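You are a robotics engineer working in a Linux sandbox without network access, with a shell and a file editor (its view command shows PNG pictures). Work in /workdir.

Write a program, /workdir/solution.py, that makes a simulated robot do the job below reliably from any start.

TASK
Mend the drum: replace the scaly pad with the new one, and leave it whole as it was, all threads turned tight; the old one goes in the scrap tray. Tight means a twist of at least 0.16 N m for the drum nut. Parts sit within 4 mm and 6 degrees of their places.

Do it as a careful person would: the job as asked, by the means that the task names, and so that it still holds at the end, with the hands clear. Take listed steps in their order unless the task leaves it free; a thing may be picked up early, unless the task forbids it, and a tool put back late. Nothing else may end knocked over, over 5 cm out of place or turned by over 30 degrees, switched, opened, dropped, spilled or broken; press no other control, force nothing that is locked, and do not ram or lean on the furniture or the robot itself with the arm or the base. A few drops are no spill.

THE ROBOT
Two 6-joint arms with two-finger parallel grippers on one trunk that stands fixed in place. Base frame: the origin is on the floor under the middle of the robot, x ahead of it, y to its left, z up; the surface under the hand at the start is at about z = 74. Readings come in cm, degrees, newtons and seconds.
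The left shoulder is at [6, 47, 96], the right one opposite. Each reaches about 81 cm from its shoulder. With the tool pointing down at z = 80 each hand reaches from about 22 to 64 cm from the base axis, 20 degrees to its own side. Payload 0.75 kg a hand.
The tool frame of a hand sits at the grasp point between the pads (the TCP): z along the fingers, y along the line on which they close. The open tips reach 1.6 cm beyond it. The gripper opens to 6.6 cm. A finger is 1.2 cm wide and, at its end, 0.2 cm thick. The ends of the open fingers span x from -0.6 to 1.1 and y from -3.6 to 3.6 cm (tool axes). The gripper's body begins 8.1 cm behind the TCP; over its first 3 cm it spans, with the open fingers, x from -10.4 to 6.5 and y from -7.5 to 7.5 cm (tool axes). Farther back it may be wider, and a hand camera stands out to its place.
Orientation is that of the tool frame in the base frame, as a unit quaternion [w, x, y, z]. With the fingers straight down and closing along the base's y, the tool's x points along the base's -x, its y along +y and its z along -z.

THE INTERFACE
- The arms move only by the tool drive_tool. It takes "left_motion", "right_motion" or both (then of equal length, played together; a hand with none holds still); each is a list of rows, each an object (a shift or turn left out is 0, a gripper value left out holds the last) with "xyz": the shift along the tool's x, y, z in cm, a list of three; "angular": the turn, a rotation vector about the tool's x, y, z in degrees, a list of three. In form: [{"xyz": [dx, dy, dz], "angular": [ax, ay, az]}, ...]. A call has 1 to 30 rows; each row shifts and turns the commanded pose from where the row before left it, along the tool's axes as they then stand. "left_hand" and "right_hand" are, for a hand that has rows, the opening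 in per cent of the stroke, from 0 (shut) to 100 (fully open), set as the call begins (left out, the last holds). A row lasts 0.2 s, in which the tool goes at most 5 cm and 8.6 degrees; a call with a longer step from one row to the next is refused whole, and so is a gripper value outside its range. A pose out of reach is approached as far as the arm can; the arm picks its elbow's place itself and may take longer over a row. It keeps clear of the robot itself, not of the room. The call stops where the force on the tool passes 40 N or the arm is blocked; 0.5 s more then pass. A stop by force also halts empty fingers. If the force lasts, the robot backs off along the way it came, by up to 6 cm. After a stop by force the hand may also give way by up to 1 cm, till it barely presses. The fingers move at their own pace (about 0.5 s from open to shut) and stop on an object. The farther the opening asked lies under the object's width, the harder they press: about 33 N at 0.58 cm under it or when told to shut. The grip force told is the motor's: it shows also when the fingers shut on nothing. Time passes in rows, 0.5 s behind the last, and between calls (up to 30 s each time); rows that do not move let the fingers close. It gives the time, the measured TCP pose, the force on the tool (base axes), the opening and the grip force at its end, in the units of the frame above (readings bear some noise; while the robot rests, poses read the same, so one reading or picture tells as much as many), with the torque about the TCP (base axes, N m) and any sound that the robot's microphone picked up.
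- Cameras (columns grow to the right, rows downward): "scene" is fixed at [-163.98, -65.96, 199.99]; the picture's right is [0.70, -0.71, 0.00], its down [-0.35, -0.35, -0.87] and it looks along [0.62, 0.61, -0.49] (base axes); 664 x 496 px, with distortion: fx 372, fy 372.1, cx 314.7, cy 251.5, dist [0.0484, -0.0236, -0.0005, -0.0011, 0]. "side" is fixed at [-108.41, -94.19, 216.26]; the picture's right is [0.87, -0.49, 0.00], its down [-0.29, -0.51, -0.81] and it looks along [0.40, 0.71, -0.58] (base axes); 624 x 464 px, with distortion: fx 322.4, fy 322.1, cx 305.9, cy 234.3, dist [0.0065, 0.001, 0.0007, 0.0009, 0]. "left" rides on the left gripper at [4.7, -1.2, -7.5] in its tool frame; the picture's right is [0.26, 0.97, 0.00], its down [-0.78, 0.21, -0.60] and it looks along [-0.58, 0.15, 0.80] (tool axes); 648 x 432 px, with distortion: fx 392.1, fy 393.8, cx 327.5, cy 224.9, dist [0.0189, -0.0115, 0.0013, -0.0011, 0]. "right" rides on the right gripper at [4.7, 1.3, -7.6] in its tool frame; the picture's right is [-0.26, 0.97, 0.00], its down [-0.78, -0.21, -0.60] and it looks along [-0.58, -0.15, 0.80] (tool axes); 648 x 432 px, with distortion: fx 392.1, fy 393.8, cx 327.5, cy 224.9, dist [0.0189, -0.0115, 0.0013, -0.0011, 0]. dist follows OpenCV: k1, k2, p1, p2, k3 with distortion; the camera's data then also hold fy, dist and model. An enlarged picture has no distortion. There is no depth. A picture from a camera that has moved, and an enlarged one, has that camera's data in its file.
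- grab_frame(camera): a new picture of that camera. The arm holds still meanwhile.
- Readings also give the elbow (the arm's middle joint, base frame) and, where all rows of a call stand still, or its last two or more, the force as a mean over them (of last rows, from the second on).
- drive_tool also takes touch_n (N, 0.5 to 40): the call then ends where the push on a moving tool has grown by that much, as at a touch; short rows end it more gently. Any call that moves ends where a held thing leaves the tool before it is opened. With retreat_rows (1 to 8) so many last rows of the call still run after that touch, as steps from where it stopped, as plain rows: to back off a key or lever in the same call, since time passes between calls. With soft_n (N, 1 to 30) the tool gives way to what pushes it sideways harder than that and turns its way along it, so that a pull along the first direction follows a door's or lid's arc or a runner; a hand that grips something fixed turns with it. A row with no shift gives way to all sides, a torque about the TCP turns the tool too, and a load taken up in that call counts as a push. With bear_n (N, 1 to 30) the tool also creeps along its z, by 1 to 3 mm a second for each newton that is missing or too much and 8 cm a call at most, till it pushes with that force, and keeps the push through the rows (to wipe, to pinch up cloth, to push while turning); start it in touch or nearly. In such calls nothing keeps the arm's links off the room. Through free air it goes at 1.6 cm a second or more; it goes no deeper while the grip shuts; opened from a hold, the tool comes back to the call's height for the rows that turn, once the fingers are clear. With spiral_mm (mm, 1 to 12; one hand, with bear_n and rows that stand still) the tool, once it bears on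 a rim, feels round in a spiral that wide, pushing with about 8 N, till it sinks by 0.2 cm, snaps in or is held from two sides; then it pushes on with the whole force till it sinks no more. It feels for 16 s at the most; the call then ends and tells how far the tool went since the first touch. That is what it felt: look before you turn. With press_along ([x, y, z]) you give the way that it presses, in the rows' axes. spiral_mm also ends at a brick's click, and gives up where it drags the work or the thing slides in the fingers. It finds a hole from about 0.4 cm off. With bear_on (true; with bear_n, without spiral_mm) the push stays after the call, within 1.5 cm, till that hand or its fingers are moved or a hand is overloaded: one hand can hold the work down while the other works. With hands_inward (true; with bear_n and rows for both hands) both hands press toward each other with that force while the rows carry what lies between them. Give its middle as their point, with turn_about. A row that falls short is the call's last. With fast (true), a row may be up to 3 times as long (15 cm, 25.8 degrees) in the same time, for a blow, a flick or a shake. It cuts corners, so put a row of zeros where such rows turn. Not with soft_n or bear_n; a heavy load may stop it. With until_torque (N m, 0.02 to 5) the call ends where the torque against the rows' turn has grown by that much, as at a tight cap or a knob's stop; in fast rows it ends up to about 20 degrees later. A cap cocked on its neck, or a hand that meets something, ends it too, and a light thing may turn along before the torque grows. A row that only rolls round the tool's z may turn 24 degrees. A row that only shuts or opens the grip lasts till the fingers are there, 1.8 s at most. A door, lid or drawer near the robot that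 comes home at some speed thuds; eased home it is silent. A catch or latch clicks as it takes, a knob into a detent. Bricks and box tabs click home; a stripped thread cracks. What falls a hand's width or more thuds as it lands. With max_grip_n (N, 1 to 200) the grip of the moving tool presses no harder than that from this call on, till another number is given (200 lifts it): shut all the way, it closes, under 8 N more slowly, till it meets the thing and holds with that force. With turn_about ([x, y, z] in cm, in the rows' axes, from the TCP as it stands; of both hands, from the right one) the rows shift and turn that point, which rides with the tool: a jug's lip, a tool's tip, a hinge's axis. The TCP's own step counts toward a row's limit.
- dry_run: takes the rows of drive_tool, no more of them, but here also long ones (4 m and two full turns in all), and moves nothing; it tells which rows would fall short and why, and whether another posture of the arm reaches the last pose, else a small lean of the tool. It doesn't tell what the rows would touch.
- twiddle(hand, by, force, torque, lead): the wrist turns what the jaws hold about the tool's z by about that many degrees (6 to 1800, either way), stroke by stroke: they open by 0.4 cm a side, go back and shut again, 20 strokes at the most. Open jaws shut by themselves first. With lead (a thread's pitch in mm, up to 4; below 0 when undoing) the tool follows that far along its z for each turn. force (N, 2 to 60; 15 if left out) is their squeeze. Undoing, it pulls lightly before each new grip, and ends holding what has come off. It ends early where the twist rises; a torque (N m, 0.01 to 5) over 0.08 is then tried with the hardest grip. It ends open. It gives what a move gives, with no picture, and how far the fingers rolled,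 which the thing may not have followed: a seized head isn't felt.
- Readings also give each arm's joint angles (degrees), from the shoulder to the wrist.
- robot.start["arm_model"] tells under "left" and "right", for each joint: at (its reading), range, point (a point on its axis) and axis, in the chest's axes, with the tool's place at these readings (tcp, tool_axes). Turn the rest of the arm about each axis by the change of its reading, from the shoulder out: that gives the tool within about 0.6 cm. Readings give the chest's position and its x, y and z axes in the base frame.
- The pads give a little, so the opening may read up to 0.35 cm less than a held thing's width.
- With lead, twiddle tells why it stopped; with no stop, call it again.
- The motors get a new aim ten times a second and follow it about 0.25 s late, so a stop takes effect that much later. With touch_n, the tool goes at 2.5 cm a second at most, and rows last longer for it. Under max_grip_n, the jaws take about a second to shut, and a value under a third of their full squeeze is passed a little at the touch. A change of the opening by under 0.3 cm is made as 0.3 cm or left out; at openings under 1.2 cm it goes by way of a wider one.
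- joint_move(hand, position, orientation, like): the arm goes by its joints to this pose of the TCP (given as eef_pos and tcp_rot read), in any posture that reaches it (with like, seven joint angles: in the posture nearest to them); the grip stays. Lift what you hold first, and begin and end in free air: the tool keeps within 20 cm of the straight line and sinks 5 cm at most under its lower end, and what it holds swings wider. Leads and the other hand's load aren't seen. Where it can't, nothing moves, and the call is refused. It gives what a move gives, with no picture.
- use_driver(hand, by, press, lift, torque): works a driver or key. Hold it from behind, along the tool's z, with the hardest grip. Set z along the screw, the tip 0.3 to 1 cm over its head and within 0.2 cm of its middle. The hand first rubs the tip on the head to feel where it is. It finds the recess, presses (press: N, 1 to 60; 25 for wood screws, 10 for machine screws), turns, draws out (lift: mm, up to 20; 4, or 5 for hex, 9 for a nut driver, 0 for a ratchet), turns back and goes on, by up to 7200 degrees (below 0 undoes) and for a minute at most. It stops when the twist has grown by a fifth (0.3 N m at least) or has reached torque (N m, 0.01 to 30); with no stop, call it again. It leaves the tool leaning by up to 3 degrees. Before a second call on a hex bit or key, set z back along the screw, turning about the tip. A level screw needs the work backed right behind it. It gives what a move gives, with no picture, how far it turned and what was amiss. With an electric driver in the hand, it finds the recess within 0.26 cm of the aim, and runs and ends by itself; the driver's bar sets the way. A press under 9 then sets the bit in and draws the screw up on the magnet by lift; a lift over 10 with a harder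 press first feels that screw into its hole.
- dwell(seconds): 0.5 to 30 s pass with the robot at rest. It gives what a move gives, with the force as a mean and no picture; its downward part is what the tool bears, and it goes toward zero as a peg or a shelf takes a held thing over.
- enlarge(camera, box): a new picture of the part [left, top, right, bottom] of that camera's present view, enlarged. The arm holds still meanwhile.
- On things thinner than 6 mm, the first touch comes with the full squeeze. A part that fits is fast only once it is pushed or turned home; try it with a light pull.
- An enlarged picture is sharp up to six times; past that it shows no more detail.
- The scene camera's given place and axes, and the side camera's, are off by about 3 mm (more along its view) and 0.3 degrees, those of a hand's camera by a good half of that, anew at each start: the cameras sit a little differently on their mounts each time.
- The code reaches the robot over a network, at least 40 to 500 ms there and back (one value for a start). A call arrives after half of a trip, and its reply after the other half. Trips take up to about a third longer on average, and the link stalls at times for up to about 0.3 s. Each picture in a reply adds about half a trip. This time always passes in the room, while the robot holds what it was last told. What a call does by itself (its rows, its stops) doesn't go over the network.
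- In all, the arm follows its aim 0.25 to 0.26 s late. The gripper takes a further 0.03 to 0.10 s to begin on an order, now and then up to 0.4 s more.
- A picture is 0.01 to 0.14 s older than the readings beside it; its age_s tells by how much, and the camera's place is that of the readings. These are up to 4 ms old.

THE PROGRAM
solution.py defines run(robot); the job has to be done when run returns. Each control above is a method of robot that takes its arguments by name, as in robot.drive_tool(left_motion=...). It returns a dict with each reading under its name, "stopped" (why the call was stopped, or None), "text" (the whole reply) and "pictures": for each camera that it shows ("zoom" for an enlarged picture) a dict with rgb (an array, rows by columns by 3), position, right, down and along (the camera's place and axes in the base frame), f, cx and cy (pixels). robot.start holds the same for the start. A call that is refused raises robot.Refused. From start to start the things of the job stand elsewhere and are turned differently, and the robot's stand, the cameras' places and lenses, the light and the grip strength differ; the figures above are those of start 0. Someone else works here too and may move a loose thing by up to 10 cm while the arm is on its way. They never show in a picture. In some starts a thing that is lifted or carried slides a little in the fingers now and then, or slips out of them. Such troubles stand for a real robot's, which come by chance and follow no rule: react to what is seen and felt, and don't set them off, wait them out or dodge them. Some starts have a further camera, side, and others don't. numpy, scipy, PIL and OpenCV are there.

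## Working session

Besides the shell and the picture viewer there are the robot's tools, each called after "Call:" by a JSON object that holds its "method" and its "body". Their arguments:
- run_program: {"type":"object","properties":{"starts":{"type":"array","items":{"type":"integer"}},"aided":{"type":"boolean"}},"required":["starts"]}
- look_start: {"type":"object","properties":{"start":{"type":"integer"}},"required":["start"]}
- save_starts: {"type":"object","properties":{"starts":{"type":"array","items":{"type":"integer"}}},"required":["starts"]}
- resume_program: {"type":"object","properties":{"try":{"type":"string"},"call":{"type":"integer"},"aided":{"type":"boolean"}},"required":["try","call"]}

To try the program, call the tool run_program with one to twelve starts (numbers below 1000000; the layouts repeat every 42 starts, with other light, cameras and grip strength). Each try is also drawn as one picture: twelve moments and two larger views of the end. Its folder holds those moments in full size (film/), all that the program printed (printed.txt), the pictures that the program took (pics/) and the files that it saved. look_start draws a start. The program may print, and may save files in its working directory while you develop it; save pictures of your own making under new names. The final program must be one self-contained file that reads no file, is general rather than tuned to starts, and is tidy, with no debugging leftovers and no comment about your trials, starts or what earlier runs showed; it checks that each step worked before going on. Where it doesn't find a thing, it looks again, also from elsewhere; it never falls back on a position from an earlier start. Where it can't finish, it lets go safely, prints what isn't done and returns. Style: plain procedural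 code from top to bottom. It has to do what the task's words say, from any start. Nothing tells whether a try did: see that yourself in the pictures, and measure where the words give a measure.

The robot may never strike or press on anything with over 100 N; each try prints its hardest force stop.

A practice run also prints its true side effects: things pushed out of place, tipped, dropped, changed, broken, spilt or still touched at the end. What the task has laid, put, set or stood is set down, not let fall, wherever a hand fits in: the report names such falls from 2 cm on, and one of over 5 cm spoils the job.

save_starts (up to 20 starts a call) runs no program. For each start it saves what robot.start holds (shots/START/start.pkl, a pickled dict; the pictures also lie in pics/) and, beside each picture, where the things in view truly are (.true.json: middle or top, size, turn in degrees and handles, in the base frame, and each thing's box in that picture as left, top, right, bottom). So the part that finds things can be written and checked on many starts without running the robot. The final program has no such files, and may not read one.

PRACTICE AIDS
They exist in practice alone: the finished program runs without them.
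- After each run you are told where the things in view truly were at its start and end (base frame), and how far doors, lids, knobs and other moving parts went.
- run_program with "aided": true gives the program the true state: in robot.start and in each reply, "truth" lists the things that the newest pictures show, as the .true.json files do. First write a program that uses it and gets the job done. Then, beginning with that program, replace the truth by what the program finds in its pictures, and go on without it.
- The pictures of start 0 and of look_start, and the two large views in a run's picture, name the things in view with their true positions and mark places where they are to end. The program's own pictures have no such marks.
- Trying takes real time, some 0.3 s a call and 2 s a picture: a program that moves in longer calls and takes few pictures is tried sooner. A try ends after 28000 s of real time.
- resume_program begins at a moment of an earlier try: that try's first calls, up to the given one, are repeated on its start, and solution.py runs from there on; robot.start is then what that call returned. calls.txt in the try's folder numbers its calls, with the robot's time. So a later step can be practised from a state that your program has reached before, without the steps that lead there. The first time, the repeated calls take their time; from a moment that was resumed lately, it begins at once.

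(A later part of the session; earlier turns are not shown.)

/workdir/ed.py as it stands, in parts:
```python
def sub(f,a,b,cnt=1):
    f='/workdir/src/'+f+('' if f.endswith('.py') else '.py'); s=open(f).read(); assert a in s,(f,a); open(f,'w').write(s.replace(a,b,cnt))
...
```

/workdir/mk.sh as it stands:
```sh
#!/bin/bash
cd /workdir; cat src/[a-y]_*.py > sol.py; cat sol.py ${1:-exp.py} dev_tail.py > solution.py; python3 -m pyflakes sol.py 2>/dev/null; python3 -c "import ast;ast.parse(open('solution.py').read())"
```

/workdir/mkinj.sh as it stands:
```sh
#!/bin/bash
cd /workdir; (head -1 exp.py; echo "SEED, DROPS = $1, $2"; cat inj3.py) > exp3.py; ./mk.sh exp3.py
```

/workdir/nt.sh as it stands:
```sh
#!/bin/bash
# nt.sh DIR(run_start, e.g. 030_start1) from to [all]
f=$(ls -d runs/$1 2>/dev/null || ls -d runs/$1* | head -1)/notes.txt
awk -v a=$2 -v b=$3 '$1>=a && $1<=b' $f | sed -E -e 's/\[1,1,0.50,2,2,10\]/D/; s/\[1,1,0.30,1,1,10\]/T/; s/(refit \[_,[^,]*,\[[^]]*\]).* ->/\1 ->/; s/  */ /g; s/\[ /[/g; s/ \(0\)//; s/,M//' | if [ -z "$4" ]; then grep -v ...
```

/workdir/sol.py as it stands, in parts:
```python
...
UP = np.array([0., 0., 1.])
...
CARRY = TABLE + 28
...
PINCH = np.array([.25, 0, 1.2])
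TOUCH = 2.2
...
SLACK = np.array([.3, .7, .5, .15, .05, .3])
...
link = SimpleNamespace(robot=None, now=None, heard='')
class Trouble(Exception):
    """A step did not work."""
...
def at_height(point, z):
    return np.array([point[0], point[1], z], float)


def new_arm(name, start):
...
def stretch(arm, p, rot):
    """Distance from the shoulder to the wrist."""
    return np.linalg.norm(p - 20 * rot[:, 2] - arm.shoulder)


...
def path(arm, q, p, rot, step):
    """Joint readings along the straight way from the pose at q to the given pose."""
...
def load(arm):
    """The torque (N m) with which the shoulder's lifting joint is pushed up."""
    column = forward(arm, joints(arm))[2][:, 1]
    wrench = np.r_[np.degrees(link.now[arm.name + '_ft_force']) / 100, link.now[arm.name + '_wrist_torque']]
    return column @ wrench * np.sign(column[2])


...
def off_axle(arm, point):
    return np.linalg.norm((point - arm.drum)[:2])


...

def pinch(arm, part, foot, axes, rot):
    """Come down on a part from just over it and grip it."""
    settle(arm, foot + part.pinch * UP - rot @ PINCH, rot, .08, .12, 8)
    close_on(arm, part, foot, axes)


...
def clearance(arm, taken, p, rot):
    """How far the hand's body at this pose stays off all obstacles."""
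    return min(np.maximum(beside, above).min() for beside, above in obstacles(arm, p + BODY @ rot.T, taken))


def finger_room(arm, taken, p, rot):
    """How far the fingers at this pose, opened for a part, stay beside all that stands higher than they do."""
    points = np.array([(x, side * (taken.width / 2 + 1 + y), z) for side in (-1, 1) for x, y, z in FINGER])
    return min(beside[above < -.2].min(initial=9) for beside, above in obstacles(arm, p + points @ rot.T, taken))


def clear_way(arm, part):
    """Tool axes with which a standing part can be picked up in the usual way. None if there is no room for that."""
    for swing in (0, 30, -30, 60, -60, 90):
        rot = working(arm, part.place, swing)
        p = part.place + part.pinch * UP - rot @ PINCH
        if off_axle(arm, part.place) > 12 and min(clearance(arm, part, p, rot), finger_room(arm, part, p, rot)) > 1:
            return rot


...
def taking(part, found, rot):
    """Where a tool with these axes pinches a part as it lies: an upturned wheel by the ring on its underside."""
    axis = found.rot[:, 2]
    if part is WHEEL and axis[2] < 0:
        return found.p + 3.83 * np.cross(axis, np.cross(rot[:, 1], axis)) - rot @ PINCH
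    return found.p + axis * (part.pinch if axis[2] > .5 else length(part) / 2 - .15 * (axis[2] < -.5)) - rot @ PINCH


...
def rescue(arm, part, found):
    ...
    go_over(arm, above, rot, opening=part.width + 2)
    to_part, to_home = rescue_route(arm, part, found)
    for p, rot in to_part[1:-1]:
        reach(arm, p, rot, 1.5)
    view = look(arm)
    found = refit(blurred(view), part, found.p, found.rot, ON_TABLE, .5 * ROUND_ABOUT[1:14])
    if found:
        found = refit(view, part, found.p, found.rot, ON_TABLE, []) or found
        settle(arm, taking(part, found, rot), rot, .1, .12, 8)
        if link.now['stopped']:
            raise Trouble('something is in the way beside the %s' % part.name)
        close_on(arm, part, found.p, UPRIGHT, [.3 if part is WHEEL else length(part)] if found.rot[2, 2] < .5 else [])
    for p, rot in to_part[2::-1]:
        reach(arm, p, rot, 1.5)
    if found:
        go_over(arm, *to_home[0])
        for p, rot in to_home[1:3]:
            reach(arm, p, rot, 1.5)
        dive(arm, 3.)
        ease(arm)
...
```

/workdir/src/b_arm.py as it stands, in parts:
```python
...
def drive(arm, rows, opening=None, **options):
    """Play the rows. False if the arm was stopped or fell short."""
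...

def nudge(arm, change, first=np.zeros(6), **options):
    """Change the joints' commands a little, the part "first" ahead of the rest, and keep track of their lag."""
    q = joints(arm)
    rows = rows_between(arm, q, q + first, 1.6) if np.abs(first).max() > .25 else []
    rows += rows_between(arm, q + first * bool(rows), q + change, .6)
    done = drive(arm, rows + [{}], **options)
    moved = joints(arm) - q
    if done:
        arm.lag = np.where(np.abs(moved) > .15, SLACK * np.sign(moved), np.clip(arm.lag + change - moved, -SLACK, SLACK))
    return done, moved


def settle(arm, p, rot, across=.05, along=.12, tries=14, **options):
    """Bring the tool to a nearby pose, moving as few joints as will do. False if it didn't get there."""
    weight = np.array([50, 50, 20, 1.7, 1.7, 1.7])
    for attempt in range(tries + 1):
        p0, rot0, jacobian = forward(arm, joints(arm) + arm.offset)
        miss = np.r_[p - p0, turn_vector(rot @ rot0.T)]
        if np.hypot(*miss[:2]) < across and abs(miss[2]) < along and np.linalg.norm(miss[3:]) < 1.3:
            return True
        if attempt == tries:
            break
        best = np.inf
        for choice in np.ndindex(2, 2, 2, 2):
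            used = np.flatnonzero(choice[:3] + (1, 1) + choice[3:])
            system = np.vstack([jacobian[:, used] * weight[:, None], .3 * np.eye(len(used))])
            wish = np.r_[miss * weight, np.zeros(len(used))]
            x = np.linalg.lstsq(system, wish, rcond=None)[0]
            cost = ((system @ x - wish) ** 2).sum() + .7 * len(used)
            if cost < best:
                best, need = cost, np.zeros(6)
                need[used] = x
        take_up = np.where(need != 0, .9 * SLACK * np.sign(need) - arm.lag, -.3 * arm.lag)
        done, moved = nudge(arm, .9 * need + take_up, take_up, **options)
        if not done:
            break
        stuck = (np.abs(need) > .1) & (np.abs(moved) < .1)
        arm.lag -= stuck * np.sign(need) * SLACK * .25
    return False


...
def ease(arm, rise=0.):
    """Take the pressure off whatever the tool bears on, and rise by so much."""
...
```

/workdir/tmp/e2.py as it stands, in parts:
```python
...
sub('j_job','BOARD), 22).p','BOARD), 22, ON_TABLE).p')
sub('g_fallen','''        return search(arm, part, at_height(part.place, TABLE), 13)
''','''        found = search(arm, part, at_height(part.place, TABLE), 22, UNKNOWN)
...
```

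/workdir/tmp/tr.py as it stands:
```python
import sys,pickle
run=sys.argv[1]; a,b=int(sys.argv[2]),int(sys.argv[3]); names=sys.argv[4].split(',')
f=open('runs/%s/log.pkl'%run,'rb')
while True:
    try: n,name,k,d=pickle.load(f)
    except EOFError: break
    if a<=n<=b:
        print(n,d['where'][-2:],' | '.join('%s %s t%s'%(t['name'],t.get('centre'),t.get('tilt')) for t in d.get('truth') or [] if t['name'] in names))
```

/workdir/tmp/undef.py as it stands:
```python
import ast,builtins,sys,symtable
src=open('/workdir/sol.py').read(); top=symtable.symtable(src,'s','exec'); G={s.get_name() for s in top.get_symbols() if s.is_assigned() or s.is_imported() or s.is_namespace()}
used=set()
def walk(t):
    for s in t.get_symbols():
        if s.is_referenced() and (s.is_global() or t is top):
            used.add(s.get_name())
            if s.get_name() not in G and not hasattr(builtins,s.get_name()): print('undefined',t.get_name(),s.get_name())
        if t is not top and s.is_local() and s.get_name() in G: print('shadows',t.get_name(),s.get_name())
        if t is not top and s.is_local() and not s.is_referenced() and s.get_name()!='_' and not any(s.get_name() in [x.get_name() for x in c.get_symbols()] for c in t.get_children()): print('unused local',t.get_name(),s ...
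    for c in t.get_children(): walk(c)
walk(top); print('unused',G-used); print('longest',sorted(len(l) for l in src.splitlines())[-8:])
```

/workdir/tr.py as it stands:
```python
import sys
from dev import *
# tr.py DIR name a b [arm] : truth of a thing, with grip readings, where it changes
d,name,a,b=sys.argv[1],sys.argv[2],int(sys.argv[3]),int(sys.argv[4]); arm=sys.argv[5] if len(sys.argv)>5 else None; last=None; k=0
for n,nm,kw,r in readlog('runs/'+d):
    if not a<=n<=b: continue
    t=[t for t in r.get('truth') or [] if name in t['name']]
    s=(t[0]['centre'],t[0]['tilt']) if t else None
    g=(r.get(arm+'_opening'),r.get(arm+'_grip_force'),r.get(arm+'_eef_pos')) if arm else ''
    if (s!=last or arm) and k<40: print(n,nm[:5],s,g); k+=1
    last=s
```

```bash
cd /workdir && cat > tmp/loads.py <<'EOF'
import sys; sys.path.insert(0,'/workdir')
from lib import *
import collections
D=collections.defaultdict(list)
for run in sys.argv[1:]:
  for d in sorted(glob.glob('runs/%s_start*'%run)):
    f=open(d+'/log.pkl','rb'); A=None
    while True:
        try: n,name,k,r=pickle.load(f)
        except EOFError: break
        if A is None: A={h:new_arm(h,r) for h in ('left','right')}
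        w=r['where']
        if name=='drive_tool' and w[-1:]==['settle']:
            link.now=r; arm=A['left' if 'left_motion' in k else 'right']
            D[tuple(w[-3:-1])].append((load(arm),d[5:],n))
for k,v in D.items():
    x=np.array([a[0] for a in v]); print(k,len(x),np.percentile(x,[1,50,90,99,100]).round(1),'>2.2: %d'%(x>2.2).sum(), [(round(a[0],1),)+a[1:] for a in sorted(v)[::-1][:8] if a[0]>2.2] if 'pinch' in k or 'rescue' in k else '')
EOF
python3 tmp/loads.py 059 060 063
```

```text
('pull_bush', 'hover') 32 [-1.4 -0.6  0.5  0.8  0.8] >2.2: 0 
('pull_bush', 'pinch') 154 [-1.4  0.3  0.9  1.3  1.5] >2.2: 0 []
('lift_off', 'slide') 46 [-1.8 -0.2  0.6  0.9  1. ] >2.2: 0 
('park', 'unscrew') 742 [-1.6 -0.1  0.8  1.2  1.6] >2.2: 0 
('park', 'pinch') 368 [-1.2  0.5  1.   1.4  2. ] >2.2: 0 []
('scrap_pad', 'pinch_pad') 100 [-1.1  0.5  1.1  1.4  1.5] >2.2: 0 
('raise_pad', 'slide') 59 [-2.9 -0.9  0.1  3.1  3.6] >2.2: 2 
('scrap_pad', 'stand_pad') 57 [-0.6  0.4  0.6  0.7  0.8] >2.2: 0 
('fit_pad', 'pinch_pad') 100 [-0.7  0.6  1.   1.3  1.3] >2.2: 0 
('fit_pad', 'slip_on') 58 [-1.1  0.5  0.9  1.2  1.2] >2.2: 0 
('slip_on', 'slide') 101 [-1.6  0.1  1.4  8.4  9.7] >2.2: 7 
('pick_up', 'hover') 96 [-0.9 -0.1  0.5  1.1  1.1] >2.2: 0 
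('pick_up', 'pinch') 533 [-0.9  0.2  0.7  1.8  2.9] >2.2: 3 [(np.float64(2.9), '063_start117', 429), (np.float64(2.5), '059_start90', 437), (np.float64(2.2), '063_start123', 508)]
('put_on', 'thread_on') 786 [-1.6 -0.1  0.6  1.1  1.7] >2.2: 0 
('put_on', 'slide') 55 [-1.7  0.5  7.8 10.  10.5] >2.2: 19 
('put_back', 'put_on') 289 [-1.7 -0.1  0.5  0.9  1. ] >2.2: 0 
('tighten',) 600 [-1.5 -0.1  0.8  1.3  1.5] >2.2: 0 
('park', 'hover') 34 [-1.4 -0.   0.7  1.   1. ] >2.2: 0 
('pull_bush', 'hold_down') 4 [-1.   0.2  0.6  0.7  0.7] >2.2: 0 
('put_back', 'pinch') 3 [0.6 0.6 0.8 0.9 0.9] >2.2: 0 []
('free_hand', 'stand_pad') 2 [0.7 0.8 1.  1.  1. ] >2.2: 0 
('fit_pad', 'stand_pad') 2 [0.7 0.8 0.8 0.8 0.8] >2.2: 0 
('pick_up', 'rescue') 61 [-0.   3.3  8.8  9.6  9.7] >2.2: 37 [(np.float64(9.7), '063_start112', 406), (np.float64(9.6), '063_start112', 306), (np.float64(9.3), '063_start112', 440), (np.float64(9.1), '063_start112', 474), (np.float64(8.9), '063_start112', 473), (np.float64(8.8), '063_start112', 305), (np.float64(8.8), '063_start112', 405), (np.float64(8.3), '063_start112', 439)]
```

```bash
cd /workdir && cp -r src old/src_063 && cat ed.py && python3 - <<'EOF'
from ed import *
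sub('b_arm','def nudge(arm, change, first=np.zeros(6), **options):','def nudge(arm, change, first=np.zeros(6)):')
sub('b_arm','done = drive(arm, rows + [{}], **options)','done = drive(arm, rows + [{}])')
sub('b_arm','''def settle(arm, p, rot, across=.05, along=.12, tries=14, **options):
    """Bring the tool to a nearby pose, moving as few joints as will do. False if it didn't get there."""''',
'''def settle(arm, p, rot, across, along, tries, limit=np.inf):
    """Bring the tool to a nearby pose, moving as few joints as will do, while its load stays under limit."""''')
sub('b_arm','''take_up, take_up, **options)
        if not done:''','''take_up, take_up)
        if not done or load(arm) > limit:''')
sub('f_parts','''def pinch(arm, part, foot, axes, rot):
    """Come down on a part from just over it and grip it."""
    settle(arm, foot + part.pinch * UP - rot @ PINCH, rot, .08, .12, 8)
''','''def come_down(arm, p, rot):
    """Settle on a pose from just over it, but no lower than what is under the fingers lets them."""
    settle(arm, p, rot, .08, .12, 8, TOUCH)
    if link.now['stopped']:
        raise Trouble('something is in the way of the fingers')
    if load(arm) > TOUCH:
        ease(arm)


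def pinch(arm, part, foot, axes, rot):
    """Come down on a standing part and grip it."""
    come_down(arm, foot + part.pinch * UP - rot @ PINCH, rot)
''')
sub('g_fallen','''        settle(arm, taking(part, found, rot), rot, .1, .12, 8)
        if link.now['stopped']:
            raise Trouble('something is in the way beside the %s' % part.name)
''','''        come_down(arm, taking(part, found, rot), rot)
''')
EOF
sed -n 180,212p src/b_arm.py; grep -n "settle(" src/*.py | grep -v "^src/b_arm" | grep -c "if settle\|= settle\|not settle"; cat exp.py; cat inj2.py
```

```text
def sub(f,a,b,cnt=1):
    f='/workdir/src/'+f+('' if f.endswith('.py') else '.py'); s=open(f).read(); assert a in s,(f,a); open(f,'w').write(s.replace(a,b,cnt))
def between(f,a,b,new):
    f='/workdir/src/'+f+('' if f.endswith('.py') else '.py'); s=open(f).read(); i=s.index(a); j=s.index(b,i) if b else len(s); open(f,'w').write(s[:i]+new+s[j:])
    return done, moved


def settle(arm, p, rot, across, along, tries, limit=np.inf):
    """Bring the tool to a nearby pose, moving as few joints as will do, while its load stays under limit."""
    weight = np.array([50, 50, 20, 1.7, 1.7, 1.7])
    for attempt in range(tries + 1):
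        p0, rot0, jacobian = forward(arm, joints(arm) + arm.offset)
        miss = np.r_[p - p0, turn_vector(rot @ rot0.T)]
        if np.hypot(*miss[:2]) < across and abs(miss[2]) < along and np.linalg.norm(miss[3:]) < 1.3:
            return True
        if attempt == tries:
            break
        best = np.inf
        for choice in np.ndindex(2, 2, 2, 2):
            used = np.flatnonzero(choice[:3] + (1, 1) + choice[3:])
            system = np.vstack([jacobian[:, used] * weight[:, None], .3 * np.eye(len(used))])
            wish = np.r_[miss * weight, np.zeros(len(used))]
            x = np.linalg.lstsq(system, wish, rcond=None)[0]
            cost = ((system @ x - wish) ** 2).sum() + .7 * len(used)
            if cost < best:
                best, need = cost, np.zeros(6)
                need[used] = x
        take_up = np.where(need != 0, .9 * SLACK * np.sign(need) - arm.lag, -.3 * arm.lag)
        done, moved = nudge(arm, .9 * need + take_up, take_up)
        if not done or load(arm) > limit:
            break
        stuck = (np.abs(need) > .1) & (np.abs(moved) < .1)
        arm.lag -= stuck * np.sign(need) * SLACK * .25
    return False


def grip(arm, opening, force=200):
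0
TRACE_ENTER = ['calibrate', 'choose_places', 'search', 'find_tray', 'nut_rise', 'see_on_axle', 'pinch', 'lift_off', 'set_down', 'pick_up', 'thread_on', 'put_on', 'hold_down', 'pull_bush', 'unscrew', 'tighten', 'press_home', 'pinch_pad', 'scrap_pad', 'fit_pad', 'hover', 'turn_tight', 'let_go', 'slide', 'park', 'put_back', 'free_hand', 'hunt', 'examine', 'rescue', 'see_pad', 'raise_pad', 'stand_pad', 'slip_on']
PLAN = []
_drive = drive
def drive(arm, rows, opening=None, **options):
    if not hasattr(link, 'rng'):
        link.rng = np.random.default_rng(int(link.robot.start['pictures']['scene']['rgb'].sum()) + SEED)
        PLAN.extend(link.rng.choice(CHOICE, COUNT, replace=False))
    for name in PLAN:
        part, phase = {'old': (OLD_PAD, 'stand_pad'), 'new': (PAD, 'slip_on'), 'bush': (BUSH, 'thread_on'), 'nut': (NUT, 'thread_on'), 'collar': (COLLAR, 'thread_on'), 'wheel': (WHEEL, 'thread_on'),
                       'bush1': (BUSH, 'set_down'), 'nut1': (NUT, 'set_down'), 'collar1': (COLLAR, 'set_down'), 'wheel1': (WHEEL, 'set_down')}[name]
        if arm.holds and arm.holds.part is part and phase in STACK and len(rows) > 7 and held_foot(arm)[2] > 95 and abs(pose(arm)[1][2] @ rows[3]['xyz']) < 1:
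            PLAN.remove(name); k = int(link.rng.integers(1, len(rows) - 1)); M, H = arm.name + '_motion', arm.name + '_hand'
            link.robot.drive_tool(**{M: rows[:k]}); link.robot.drive_tool(**{M: rows[k:k + 3], H: 55.})
            link.now = link.robot.drive_tool(**{M: [{}] * 4, H: 0., 'max_grip_n': 200})
            t = link.robot.truth.get(part.name, {})
            print('INJECT', name, '%d/%d' % (k, len(rows)), 'call', link.robot.n, t.get('centre'), t.get('tilt')); note('INJECT', name)
            rows = [{}]
            break
    return _drive(arm, rows, opening, **options)
```

```bash
cd /workdir && python3 - <<'EOF'
from ed import *
sub('b_arm','''    for attempt in range(tries + 1):
        p0, rot0''','''    for _ in range(tries):
        p0, rot0''')
sub('b_arm','''            return True
        if attempt == tries:
            break
        best''','''            return
        best''')
sub('b_arm','''        if not done or load(arm) > limit:
            break
''','''        if not done or load(arm) > limit:
            return
''')
sub('b_arm','''        arm.lag -= stuck * np.sign(need) * SLACK * .25
    return False
''','''        arm.lag -= stuck * np.sign(need) * SLACK * .25
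''')
sub('f_parts','''        if off_axle(arm, part.place) > 12 and min(clearance(arm, part, p, rot), finger_room(arm, part, p, rot)) > 1:
            return rot''','''        room = min(clearance(arm, part, p, rot), finger_room(arm, part, p, rot))
        if room > 1 and off_axle(arm, part.place) > 12 and stretch(arm, at_height(p, CARRY), rot) < 58:
            return rot''')
EOF
sed -i 's/ settle .\*True/ settle .*None/' nt.sh; ./mkinj.sh 11 6; python3 tmp/undef.py | grep undefined
```

```text
(no output)
```

Call:
{"method": "run_program", "body": {"starts": [112,113,114,115,116,117,118,119,120,121,122,123], "aided": true}}

```text
start 112: the program ran to its end; ended at 2259 s after 1432 calls; force stops 0; side effects: none; picture: runs/064_start112/film.png
truly, at the start (base frame, cm): new pad middle [36.1, 30.4, 81.2], turned 113.0 degrees; end wheel middle [36.5, -1.0, 90.0], turned -90.0 degrees; thrust collar middle [36.5, -1.0, 91.9], turned -90.0 degrees; drum nut middle [36.5, -1.0, 93.1], turned -90.0 degrees; axle bush middle [36.5, -1.0, 95.0], turned -90.0 degrees; scaly pad middle [36.5, -1.0, 83.4], turned -90.0 degrees; scrap top [36.0, -27.5, 75.6], turned -90.0 degrees; drum cage middle [36.5, -1.0, 85.5], turned -90.0 degrees; drum kit board middle [32.0, -1.0, 75.5], turned -90.0 degrees; scrap tray middle [36.0, -27.5, 76.9], turned -90.0 degrees
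truly, at the end (base frame, cm): new pad middle [36.1, 30.4, 81.2], turned 113.0 degrees; end wheel middle [36.5, -1.0, 90.0], turned -88.0 degrees; thrust collar middle [29.6, -8.0, 75.7], turned -58.0 degrees; drum nut middle [13.1, -49.4, 75.4], turned -73.0 degrees; axle bush middle [34.1, -57.2, 74.9], turned -164.0 degrees; scaly pad middle [36.4, -1.0, 83.4], turned -88.0 degrees; scrap top [36.0, -27.5, 75.6], turned -90.0 degrees; scrap tray middle [36.0, -27.5, 76.9], turned -90.0 degrees
Mishap: the drum nut slipped out of the fingers
Left for later: the drum nut was not found
351 bush [36.3, -11.8, 76.1] t0 ok 98 
472 collar [29.6, -8.0, 75.7] t180 FAIL deferred -> [29.6, -8.0, 75.7] 64 Left for later: the  lies where it cannot be gripped
618 bush [36.5, -51.8, 74.9] t90 ok 145 
Mishap: the drum nut was not found
Mishap: the drum nut was not found
Mishap: the drum nut was not found
Mishap: the drum nut was not found
Mishap: the drum nut was not found
Mishap: the drum nut was not found
Mishap: the drum nut was not found
Mishap: the drum nut was not found
LOST before drum nut the drum nut was not found
1060 bush [36.9, -30.9, 76.5] t0 ok 52 
1141 bush [36.2, -32.8, 76.5] t90 ok 291 
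calls 1432 clock 2258.9 cpu 52

start 113: the program ran to its end; ended at 1422 s after 1031 calls; force stops 0; side effects: none; picture: runs/064_start113/film.png
truly, at the start (base frame, cm): new pad middle [45.7, 36.6, 81.2], turned 144.0 degrees; end wheel middle [41.5, 4.0, 90.0], turned -90.0 degrees; thrust collar middle [41.5, 4.0, 91.9], turned -90.0 degrees; drum nut middle [41.5, 4.0, 93.1], turned -90.0 degrees; scaly pad middle [41.5, 4.0, 83.4], turned -90.0 degrees; scrap top [41.0, -22.5, 75.6], turned -90.0 degrees; drum cage middle [41.5, 4.0, 85.5], turned -90.0 degrees; drum kit board middle [37.0, 4.0, 75.5], turned -90.0 degrees; scrap tray middle [41.0, -22.5, 76.9], turned -90.0 degrees
truly, at the end (base frame, cm): new pad middle [45.7, 36.6, 81.2], turned 144.0 degrees; end wheel middle [41.5, 4.1, 90.0], turned -90.0 degrees; drum nut middle [36.0, 62.7, 74.7], turned -117.0 degrees; axle bush middle [29.6, 63.2, 74.9], turned -5.0 degrees; scaly pad middle [41.6, 4.1, 83.4], turned -90.0 degrees; scrap top [41.0, -22.5, 75.6], turned -90.0 degrees; scrap tray middle [41.0, -22.5, 76.9], turned -90.0 degrees
Mishap: the drum nut slipped out of the fingers
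294 collar [37.4, 41.9, 75.7] t0 ok 99 
412 nut [40.6, 15.4, 75.9] t0 ok 125  slipped out of the fingers
552 nut [38.1, 67.5, 74.7] t0 ok 64 
699 collar [41.8, 7.5, 90.3] t0 ok 98 
811 collar [38.0, 25.5, 76.2] t90 ok 109 
935 nut [35.9, 62.3, 74.7] t0 ok 96 
calls 1031 clock 1421.9 cpu 40

start 114: the program ran to its end; ended at 1351 s after 1144 calls; force stops 0; side effects: dr bush on the floor; picture: runs/064_start114/film.png
truly, at the start (base frame, cm): new pad middle [40.6, 21.8, 81.2], turned 179.0 degrees; end wheel middle [41.5, 4.0, 90.0], turned -90.0 degrees; scaly pad middle [41.5, 4.0, 83.4], turned -90.0 degrees; scrap top [41.0, -22.5, 75.6], turned -90.0 degrees; drum cage middle [41.5, 4.0, 85.5], turned -90.0 degrees; drum kit board middle [37.0, 4.0, 75.5], turned -90.0 degrees; scrap tray middle [41.0, -22.5, 76.9], turned -90.0 degrees
truly, at the end (base frame, cm): new pad middle [40.8, 21.6, 81.2], turned 179.0 degrees; end wheel middle [41.7, 3.8, 90.0], turned -88.0 degrees; thrust collar middle [37.9, 47.7, 74.5], turned 37.0 degrees; scaly pad middle [41.7, 3.8, 83.4], turned -88.0 degrees; scrap top [41.1, -22.7, 75.6], turned -90.0 degrees; scrap tray middle [41.1, -22.7, 76.9], turned -90.0 degrees; drum leaflet middle [69.8, -26.9, 87.3], turned -90.0 degrees
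Mishap: the drum nut slipped out of the fingers
278 collar [39.5, 34.7, 75.7] t0 ok 40 
332 collar [39.3, 40.7, 75.7] t0 ok 42 
392 nut [41.8, 9.7, 90.5] t0 ok 116 
524 nut [38.4, 21.3, 75.9] t0 FAIL deferred -> [38.4, 21.3, 75.9] 181 Left for later: the  was not found
725 bush [38.6, 34.1, 76.1] t90 ok 132 
875 bush [74.8, 113.4, 0.9] t90 FAIL deferred -> [74.8, 113.4, 0.9] 269 Left for later: the  was not found
calls 1144 clock 1350.6 cpu 64

start 115: the program ran to its end; ended at 1092 s after 896 calls; force stops 0; side effects: none; picture: runs/064_start115/film.png
truly, at the start (base frame, cm): new pad middle [38.8, 37.6, 81.2], turned -143.0 degrees; end wheel middle [36.5, 9.0, 90.0], turned -90.0 degrees; thrust collar middle [36.5, 9.0, 91.9], turned -90.0 degrees; drum nut middle [36.5, 9.0, 93.1], turned -90.0 degrees; axle bush middle [36.5, 9.0, 95.0], turned -90.0 degrees; scaly pad middle [36.5, 9.0, 83.4], turned -90.0 degrees; scrap top [36.0, -17.5, 75.6], turned -90.0 degrees; drum cage middle [36.5, 9.0, 85.5], turned -90.0 degrees; drum kit board middle [32.0, 9.0, 75.5], turned -90.0 degrees; scrap tray middle [36.0, -17.5, 76.9], turned -90.0 degrees
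truly, at the end (base frame, cm): new pad middle [38.8, 37.6, 81.2], turned -143.0 degrees; end wheel middle [36.5, 9.0, 90.0], turned -87.0 degrees; thrust collar middle [54.4, 48.9, 74.5], turned 114.0 degrees; drum nut middle [34.7, 62.0, 74.7], turned 93.0 degrees; axle bush middle [26.5, 7.8, 76.1], turned -118.0 degrees; scaly pad middle [36.5, 8.9, 83.4], turned -87.0 degrees; scrap top [36.0, -17.5, 75.6], turned -90.0 degrees; drum cage middle [36.5, 9.0, 85.5], turned -87.0 degrees; drum kit board middle [32.0, 9.0, 75.5], turned -90.0 degrees; scrap tray middle [36.0, -17.5, 76.9], turned -90.0 degrees; drum leaflet middle [67.1, -16.4, 87.3], turned -104.0 degrees
246 bush [35.4, 24.3, 76.1] t0 ok 88 
349 nut [42.1, 22.3, 75.9] t0 ok 104 
468 collar [37.9, 42.8, 87.7] t0 ok 43 
526 nut [32.5, 49.3, 74.7] t0 ok 95 
635 collar [36.9, 17.3, 75.7] t0 ok 89 
741 bush [26.5, 7.8, 76.1] t90 FAIL deferred -> [26.5, 7.8, 76.1] 155 Left for later: the  lies where it cannot be gripped
calls 896 clock 1091.8 cpu 45

start 116: the program ran to its end; ended at 1250 s after 1007 calls; force stops 0; side effects: none; picture: runs/064_start116/film.png
truly, at the start (base frame, cm): new pad middle [41.6, 12.2, 81.2], turned 79.0 degrees; end wheel middle [36.5, -6.0, 90.0], turned -90.0 degrees; thrust collar middle [36.5, -6.0, 91.9], turned -90.0 degrees; drum nut middle [36.5, -6.0, 93.1], turned -90.0 degrees; axle bush middle [36.5, -6.0, 95.0], turned -90.0 degrees; scaly pad middle [36.5, -6.0, 83.4], turned -90.0 degrees; scrap top [36.0, -32.5, 75.6], turned -90.0 degrees; drum cage middle [36.5, -6.0, 85.5], turned -90.0 degrees; scrap tray middle [36.0, -32.5, 76.9], turned -90.0 degrees; drum kit board middle [32.0, -6.0, 75.5], turned -90.0 degrees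; drum leaflet middle [66.1, -31.6, 87.3], turned -80.0 degrees
truly, at the end (base frame, cm): new pad middle [41.6, 12.2, 81.2], turned 79.0 degrees; end wheel middle [36.5, -6.0, 90.0], turned -89.0 degrees; thrust collar middle [37.6, -51.1, 74.5], turned 60.0 degrees; drum nut middle [28.9, -41.1, 77.0], turned 5.0 degrees; axle bush middle [32.3, -56.3, 74.9], turned -143.0 degrees; scaly pad middle [36.4, -6.0, 83.4], turned -89.0 degrees; scrap top [35.9, -32.7, 75.6], turned -90.0 degrees; scrap tray middle [35.9, -32.7, 76.9], turned -90.0 degrees; drum leaflet middle [66.1, -31.6, 87.3], turned -80.0 degrees
222 nut [35.9, -31.0, 76.3] t0 ok 40 
282 bush [36.5, -19.3, 76.1] t0 ok 100 
396 bush [37.6, -54.1, 74.9] t180 ok 174 
588 bush [47.1, -32.9, 76.1] t0 ok 161 
767 collar [42.1, -20.5, 75.7] t0 ok 99 
887 nut [28.9, -41.1, 77.0] t90 FAIL deferred -> [28.9, -41.1, 77.0] 120 Left for later: the  was not found
calls 1007 clock 1250.2 cpu 43

start 117: the program ran to its end; ended at 1098 s after 869 calls; force stops 0; side effects: none; picture: runs/064_start117/film.png
truly, at the start (base frame, cm): new pad middle [36.3, 15.1, 81.2], turned 105.0 degrees; end wheel middle [36.5, -6.0, 90.0], turned -90.0 degrees; thrust collar middle [36.5, -6.0, 91.9], turned -90.0 degrees; drum nut middle [36.5, -6.0, 93.1], turned -90.0 degrees; axle bush middle [36.5, -6.0, 95.0], turned -90.0 degrees; scaly pad middle [36.5, -6.0, 83.4], turned -90.0 degrees; scrap top [36.0, -32.5, 75.6], turned -90.0 degrees; drum cage middle [36.5, -6.0, 85.5], turned -90.0 degrees; drum kit board middle [32.0, -6.0, 75.5], turned -90.0 degrees; scrap tray middle [36.0, -32.5, 76.9], turned -90.0 degrees
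truly, at the end (base frame, cm): new pad middle [36.3, 15.1, 81.2], turned 105.0 degrees; end wheel middle [36.5, -6.0, 90.0], turned -88.0 degrees; thrust collar middle [30.6, -64.3, 74.5], turned 23.0 degrees; drum nut middle [34.6, -56.2, 74.7], turned -93.0 degrees; scaly pad middle [36.4, -6.0, 83.4], turned -88.0 degrees; scrap top [36.0, -32.4, 75.6], turned -90.0 degrees; scrap tray middle [36.0, -32.4, 76.9], turned -90.0 degrees
Mishap: the drum nut slipped out of the fingers
277 nut [37.6, -49.0, 74.7] t0 ok 44 
342 bush [32.2, -15.8, 76.1] t90 ok 163 
520 bush [37.2, -13.8, 76.1] t0 FAIL deferred -> [37.2, -13.8, 76.1] 62 Left for later: the  lies where it cannot be gripped
598 nut [35.8, -34.0, 76.3] t0 ok 74  slipped out of the fingers
real slip the drum nut slipped out of the fingers
688 nut [34.2, -49.0, 74.7] t0 ok 49 
752 collar [37.1, -20.9, 75.7] t0 ok 117 
calls 869 clock 1097.7 cpu 40

start 118: the program ran to its end; ended at 1652 s after 1110 calls; force stops 0; side effects: dr nut was dropped, not set down; picture: runs/064_start118/film.png
truly, at the start (base frame, cm): new pad middle [43.8, 23.7, 81.2], turned 56.0 degrees; end wheel middle [36.5, -1.0, 90.0], turned -90.0 degrees; drum nut middle [36.5, -1.0, 93.1], turned -90.0 degrees; axle bush middle [36.5, -1.0, 95.0], turned -90.0 degrees; scaly pad middle [36.5, -1.0, 83.4], turned -90.0 degrees; scrap top [36.0, -27.5, 75.6], turned -90.0 degrees; drum cage middle [36.5, -1.0, 85.5], turned -90.0 degrees; drum kit board middle [32.0, -1.0, 75.5], turned -90.0 degrees; scrap tray middle [36.0, -27.5, 76.9], turned -90.0 degrees
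truly, at the end (base frame, cm): new pad middle [43.8, 23.7, 81.2], turned 56.0 degrees; end wheel middle [36.5, -1.0, 90.0], turned -89.0 degrees; thrust collar middle [35.5, -61.7, 74.5], turned 171.0 degrees; drum nut middle [48.4, -56.9, 74.7], turned -127.0 degrees; axle bush middle [42.1, -61.3, 74.9], turned 172.0 degrees; scaly pad middle [36.4, -1.0, 83.4], turned -89.0 degrees; scrap top [36.1, -27.2, 75.6], turned -89.0 degrees; scrap tray middle [36.1, -27.2, 76.9], turned -89.0 degrees; drum leaflet middle [64.4, -31.5, 87.3], turned -98.0 degrees
Mishap: the thrust collar slipped out of the fingers
269 nut [52.0, -58.4, 74.7] t0 ok 46 
334 nut [35.5, -27.6, 77.0] t90 ok 143 
494 bush [43.8, -21.4, 76.4] t89 ok 291 
803 nut [42.0, -25.8, 76.3] t0 ok 50 
867 nut [41.9, -25.4, 76.3] t0 ok 49 
934 bush [43.4, -27.0, 76.5] t0 ok 176 
calls 1110 clock 1651.9 cpu 65

start 119: the program ran to its end; ended at 1470 s after 1150 calls; force stops 0; side effects: none; picture: runs/064_start119/film.png
truly, at the start (base frame, cm): new pad middle [33.9, 37.5, 81.2], turned 37.0 degrees; end wheel middle [36.5, 9.0, 90.0], turned -90.0 degrees; thrust collar middle [36.5, 9.0, 91.9], turned -90.0 degrees; drum nut middle [36.5, 9.0, 93.1], turned -90.0 degrees; scaly pad middle [36.5, 9.0, 83.4], turned -90.0 degrees; scrap top [36.0, -17.5, 75.6], turned -90.0 degrees; drum cage middle [36.5, 9.0, 85.5], turned -90.0 degrees; drum kit board middle [32.0, 9.0, 75.5], turned -90.0 degrees; scrap tray middle [36.0, -17.5, 76.9], turned -90.0 degrees
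truly, at the end (base frame, cm): new pad middle [33.9, 37.5, 81.2], turned 37.0 degrees; end wheel middle [36.4, 9.0, 90.0], turned -85.0 degrees; thrust collar middle [35.9, 66.7, 74.5], turned 177.0 degrees; drum nut middle [30.4, 60.6, 74.7], turned -159.0 degrees; scaly pad middle [36.5, 9.0, 83.4], turned -87.0 degrees; scrap top [36.0, -17.5, 75.6], turned -90.0 degrees; scrap tray middle [36.0, -17.5, 76.9], turned -90.0 degrees
237 nut [33.2, 24.3, 76.6] t90 ok 212  slipped out of the fingers
464 nut [36.6, 14.1, 90.5] t0 ok 94 
579 collar [35.4, 17.9, 75.7] t0 ok 97 
693 nut [36.2, 11.6, 90.5] t11 ok 98 
806 bush [40.8, 39.3, 76.1] t0 FAIL deferred -> [40.8, 39.3, 76.1] 235 Left for later: the  was not found
1057 collar [47.3, 33.6, 75.7] t0 ok 93 
calls 1150 clock 1470.1 cpu 64

start 120: the program ran to its end; ended at 3634 s after 3301 calls; force stops 0; side effects: dr bush on the floor; dr nut was dropped, not set down; picture: runs/064_start120/film.png
truly, at the start (base frame, cm): new pad middle [37.0, 29.6, 81.2], turned 82.0 degrees; end wheel middle [36.5, -1.0, 90.0], turned -90.0 degrees; drum nut middle [36.5, -1.0, 93.1], turned -90.0 degrees; axle bush middle [36.5, -1.0, 95.0], turned -90.0 degrees; scaly pad middle [36.5, -1.0, 83.4], turned -90.0 degrees; scrap top [36.0, -27.5, 75.6], turned -90.0 degrees; drum cage middle [36.5, -1.0, 85.5], turned -90.0 degrees; drum kit board middle [32.0, -1.0, 75.5], turned -90.0 degrees; scrap tray middle [36.0, -27.5, 76.9], turned -90.0 degrees
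truly, at the end (base frame, cm): new pad middle [37.0, 29.6, 81.2], turned 82.0 degrees; end wheel middle [36.4, -1.0, 90.0], turned -89.0 degrees; drum nut middle [33.1, -59.4, 74.7], turned -126.0 degrees; axle bush middle [29.4, -23.2, 0.9], turned -127.0 degrees; scaly pad middle [36.5, -1.0, 83.4], turned -88.0 degrees; scrap top [36.2, -28.0, 75.6], turned -89.0 degrees; scrap tray middle [36.2, -28.0, 76.9], turned -89.0 degrees
257 nut [36.0, -62.8, 74.7] t0 ok 65 
336 nut [34.7, -47.5, 74.7] t0 ok 51 
407 nut [35.7, -9.5, 75.9] t0 ok 147  slipped out of the fingers
584 collar [36.5, -24.7, 76.1] t0 FAIL deferred -> [36.5, -24.7, 76.1] 302 Left for later: the  was not found
Mishap: the axle bush was not found
Mishap: the axle bush was not found
Mishap: the axle bush was not found
Mishap: the axle bush was not found
Mishap: the axle bush was not found
Mishap: the axle bush was not found
Mishap: the axle bush was not found
Mishap: the axle bush was not found
LOST before axle bush the axle bush was not found
3114 nut [22.8, -19.7, 75.9] t0 ok 187  slipped out of the fingers
calls 3301 clock 3634.2 cpu 342

start 121: the program ran to its end; ended at 1201 s after 952 calls; force stops 0; side effects: none; picture: runs/064_start121/film.png
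truly, at the start (base frame, cm): new pad middle [51.4, 28.7, 81.2], turned -165.0 degrees; end wheel middle [41.5, 4.0, 90.0], turned -90.0 degrees; drum nut middle [41.5, 4.0, 93.1], turned -90.0 degrees; axle bush middle [41.5, 4.0, 95.0], turned -90.0 degrees; scaly pad middle [41.5, 4.0, 83.4], turned -90.0 degrees; scrap top [41.0, -22.5, 75.6], turned -90.0 degrees; drum cage middle [41.5, 4.0, 85.5], turned -90.0 degrees; scrap tray middle [41.0, -22.5, 76.9], turned -90.0 degrees; drum kit board middle [37.0, 4.0, 75.5], turned -90.0 degrees
truly, at the end (base frame, cm): new pad middle [51.4, 28.7, 81.2], turned -165.0 degrees; end wheel middle [41.5, 4.0, 90.0], turned -87.0 degrees; drum nut middle [37.1, 57.4, 74.7], turned 176.0 degrees; axle bush middle [30.1, 62.7, 74.9], turned -123.0 degrees; scaly pad middle [41.6, 4.1, 83.4], turned -87.0 degrees; scrap top [41.0, -22.5, 75.6], turned -90.0 degrees; scrap tray middle [41.0, -22.5, 76.9], turned -90.0 degrees
Mishap: the drum nut slipped out of the fingers
Mishap: the drum nut slipped out of the fingers
302 collar [39.2, 35.3, 75.7] t0 ok 43 
359 bush [35.9, 48.0, 74.9] t0 ok 53 
427 bush [34.2, 10.0, 76.1] t90 ok 259 
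706 bush [35.6, 38.2, 76.1] t0 ok 43 
778 nut [37.7, 47.8, 74.7] t0 ok 46 
840 bush [41.4, 14.1, 76.1] t0 ok 112 
calls 952 clock 1200.6 cpu 39

start 122: the program ran to its end; ended at 2023 s after 1761 calls; force stops 0; side effects: none; picture: runs/064_start122/film.png
truly, at the start (base frame, cm): new pad middle [36.5, 14.0, 81.2], turned -132.0 degrees; end wheel middle [36.5, -6.0, 90.0], turned -90.0 degrees; thrust collar middle [36.5, -6.0, 91.9], turned -90.0 degrees; drum nut middle [36.5, -6.0, 93.1], turned -90.0 degrees; axle bush middle [36.5, -6.0, 95.0], turned -90.0 degrees; scaly pad middle [36.5, -6.0, 83.4], turned -90.0 degrees; scrap top [36.0, -32.5, 75.6], turned -90.0 degrees; drum cage middle [36.5, -6.0, 85.5], turned -90.0 degrees; drum kit board middle [32.0, -6.0, 75.5], turned -90.0 degrees; scrap tray middle [36.0, -32.5, 76.9], turned -90.0 degrees
truly, at the end (base frame, cm): new pad middle [36.5, 14.0, 81.2], turned -132.0 degrees; end wheel middle [36.5, -6.0, 90.0], turned -88.0 degrees; thrust collar middle [48.5, -49.2, 74.5], turned -25.0 degrees; drum nut middle [33.0, -64.9, 74.7], turned -64.0 degrees; axle bush middle [38.4, -15.3, 76.0], turned 140.0 degrees; scaly pad middle [36.5, -6.0, 83.4], turned -87.0 degrees; scrap top [36.2, -32.6, 75.6], turned -89.0 degrees; drum cage middle [36.5, -6.0, 85.5], turned -87.0 degrees; drum kit board middle [32.0, -6.0, 75.5], turned -90.0 degrees; scrap tray middle [36.2, -32.6, 76.9], turned -89.0 degrees; drum leaflet middle [68.3, -33.5, 87.3], turned -104.0 degrees
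233 bush [34.9, -45.9, 74.9] t90 ok 98 
345 collar [38.8, -20.2, 75.7] t0 ok 117 
482 collar [36.4, -39.0, 76.1] t0 ok 194 
692 collar [31.2, -14.0, 76.2] t90 ok 357 fingers did not close on the  as they should
1072 bush [34.8, -27.4, 76.5] t0 ok 42 
1127 bush [38.4, -15.5, 76.1] t90 FAIL the fingers did not close on the axle bush as they should -> [38.4, -15.3, 76.0] 634 fingers did not close on the  as they should
calls 1761 clock 2022.6 cpu 115

start 123: the program ran to its end; ended at 1480 s after 1127 calls; force stops 0; side effects: none; picture: runs/064_start123/film.png
truly, at the start (base frame, cm): new pad middle [37.9, 23.4, 81.2], turned 66.0 degrees; end wheel middle [36.5, 4.0, 90.0], turned -90.0 degrees; thrust collar middle [36.5, 4.0, 91.9], turned -90.0 degrees; drum nut middle [36.5, 4.0, 93.1], turned -90.0 degrees; axle bush middle [36.5, 4.0, 95.0], turned -90.0 degrees; scaly pad middle [36.5, 4.0, 83.4], turned -90.0 degrees; scrap top [36.0, -22.5, 75.6], turned -90.0 degrees; drum cage middle [36.5, 4.0, 85.5], turned -90.0 degrees; scrap tray middle [36.0, -22.5, 76.9], turned -90.0 degrees; drum kit board middle [32.0, 4.0, 75.5], turned -90.0 degrees
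truly, at the end (base frame, cm): new pad middle [38.2, 24.9, 81.2], turned 73.0 degrees; end wheel middle [36.5, 4.0, 90.0], turned -87.0 degrees; drum nut middle [32.1, 60.0, 74.7], turned -175.0 degrees; scaly pad middle [36.5, 4.0, 83.4], turned -87.0 degrees; scrap top [36.0, -22.5, 75.6], turned -90.0 degrees; drum leaflet middle [59.3, -30.4, 87.3], turned -90.0 degrees; scrap tray middle [36.0, -22.5, 76.9], turned -90.0 degrees
256 nut [52.6, 26.4, 74.7] t0 ok 125 
399 collar [36.4, 23.3, 75.7] t0 FAIL deferred -> [36.4, 23.3, 75.7] 37 Left for later: the  was not found
455 bush [35.7, 8.7, 90.7] t0 ok 120 
591 bush [33.7, 3.1, 90.7] t90 ok 175 
781 bush [68.3, -3.6, 74.9] t90 FAIL deferred -> [68.3, -3.6, 74.9] 195 Left for later: the  was not found
996 nut [35.7, 33.3, 75.9] t0 ok 131  slipped out of the fingers
calls 1127 clock 1480.3 cpu 53
```

```bash
cd /workdir && u(){ awk '{k=$0; sub(/^[0-9]+ \[[^]]*\]/,"",k); if (k!=p && k!=" ") print; p=k}'; }; python3 tmp/tr.py 064_start118 150 1200 "drum nut" | u | tail -52; grep -n "heard\|INJECT" runs/064_start118/notes.txt | cut -c1-110
```

```text
469 ['set_down', 'dive'] drum nut [42.8, -61.7, 74.9] t2
470 ['set_down', 'dive'] drum nut [42.6, -61.6, 74.7] t3
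471 ['set_down', 'dive'] drum nut [42.7, -61.6, 74.7] t3
475 ['let_go', 'ease'] drum nut [42.7, -61.7, 74.7] t3
476 ['let_go', 'grip'] drum nut [42.7, -61.7, 74.7] t0
797 ['pick_up', 'travel'] drum nut [42.4, -61.6, 78.6] t1
798 ['pick_up'] drum nut [42.4, -61.6, 78.7] t1
799 ['travel'] drum nut [42.3, -61.7, 100.5] t1
800 ['travel'] drum nut [36.3, -1.4, 98.7] t3
801 ['travel'] drum nut [42.1, -25.7, 99.5] t2
802 [] drum nut [42.0, -25.8, 76.8] t0
803 [] drum nut [42.0, -25.8, 76.3] t0
833 ['pinch', 'grip'] drum nut [42.0, -25.5, 76.3] t0
834 ['pick_up', 'travel'] drum nut [41.7, -26.1, 80.1] t2
836 ['set_down', 'travel'] drum nut [41.6, -26.2, 100.8] t2
837 ['set_down', 'travel'] drum nut [49.0, -56.8, 100.6] t2
838 ['set_down', 'travel'] drum nut [49.6, -56.6, 79.2] t2
839 ['park', 'set_down'] drum nut [49.6, -56.6, 79.2] t1
840 ['set_down', 'travel'] drum nut [49.2, -56.9, 76.2] t2
841 ['set_down', 'dive'] drum nut [49.1, -56.9, 75.9] t2
842 ['set_down', 'dive'] drum nut [48.8, -56.9, 75.6] t3
843 ['set_down', 'dive'] drum nut [48.8, -56.9, 75.5] t2
844 ['set_down', 'dive'] drum nut [48.5, -56.8, 75.1] t3
845 ['set_down', 'dive'] drum nut [48.5, -56.8, 75.0] t3
846 ['set_down', 'dive'] drum nut [48.4, -56.8, 74.7] t4
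851 ['let_go', 'ease'] drum nut [48.4, -56.8, 74.7] t3
852 ['let_go', 'grip'] drum nut [48.4, -56.8, 74.7] t0
860 ['pinch', 'grip'] drum nut [48.4, -56.9, 74.7] t0
861 ['pick_up', 'travel'] drum nut [48.4, -57.0, 78.6] t2
863 ['travel'] drum nut [48.2, -57.1, 100.7] t2
864 ['travel'] drum nut [36.2, -1.0, 98.7] t3
865 ['travel'] drum nut [42.0, -25.4, 99.4] t2
866 [] drum nut [41.9, -25.4, 76.4] t0
867 [] drum nut [41.9, -25.4, 76.3] t0
897 ['pinch', 'grip'] drum nut [41.9, -25.3, 76.3] t1
898 ['pick_up', 'travel'] drum nut [41.9, -25.4, 80.1] t1
899 ['park', 'pick_up'] drum nut [41.9, -25.3, 80.2] t1
900 ['set_down', 'travel'] drum nut [41.8, -25.5, 100.9] t1
901 ['set_down', 'travel'] drum nut [48.9, -56.8, 100.5] t2
902 ['set_down', 'travel'] drum nut [49.4, -56.5, 79.2] t2
903 ['park', 'set_down'] drum nut [49.5, -56.5, 79.1] t1
904 ['set_down', 'travel'] drum nut [49.2, -57.0, 76.2] t2
905 ['set_down', 'dive'] drum nut [49.2, -57.0, 76.0] t1
906 ['set_down', 'dive'] drum nut [49.0, -56.9, 75.7] t2
907 ['set_down', 'dive'] drum nut [49.0, -56.9, 75.6] t2
908 ['set_down', 'dive'] drum nut [48.7, -56.9, 75.2] t3
909 ['set_down', 'dive'] drum nut [48.5, -56.8, 74.9] t3
910 ['set_down', 'dive'] drum nut [48.5, -56.9, 74.8] t3
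911 ['set_down', 'dive'] drum nut [48.5, -56.9, 74.7] t3
912 ['set_down', 'dive'] drum nut [48.5, -56.9, 74.7] t2
914 ['let_go', 'ease'] drum nut [48.4, -56.9, 74.7] t2
915 ['let_go', 'grip'] drum nut [48.4, -56.9, 74.7] t0
71:  59   86.6   !! ['heard: pop']
325: 268  438.2 !! ['heard: thud']
326: 269  444.4 INJECT drum nut
394: 333  532.6 !! ['heard: thud']
395: 334  538.8 INJECT drum nut
537: 493  783.4 !! ['heard: thud']
538: 494  789.6 INJECT axle bush
765: 802 1215.0 !! ['heard: thud']
766: 803 1221.2 INJECT drum nut
836: 866 1310.4 !! ['heard: thud']
837: 867 1316.6 INJECT drum nut
909: 933 1411.3 !! ['heard: thud']
910: 934 1417.5 INJECT axle bush
```

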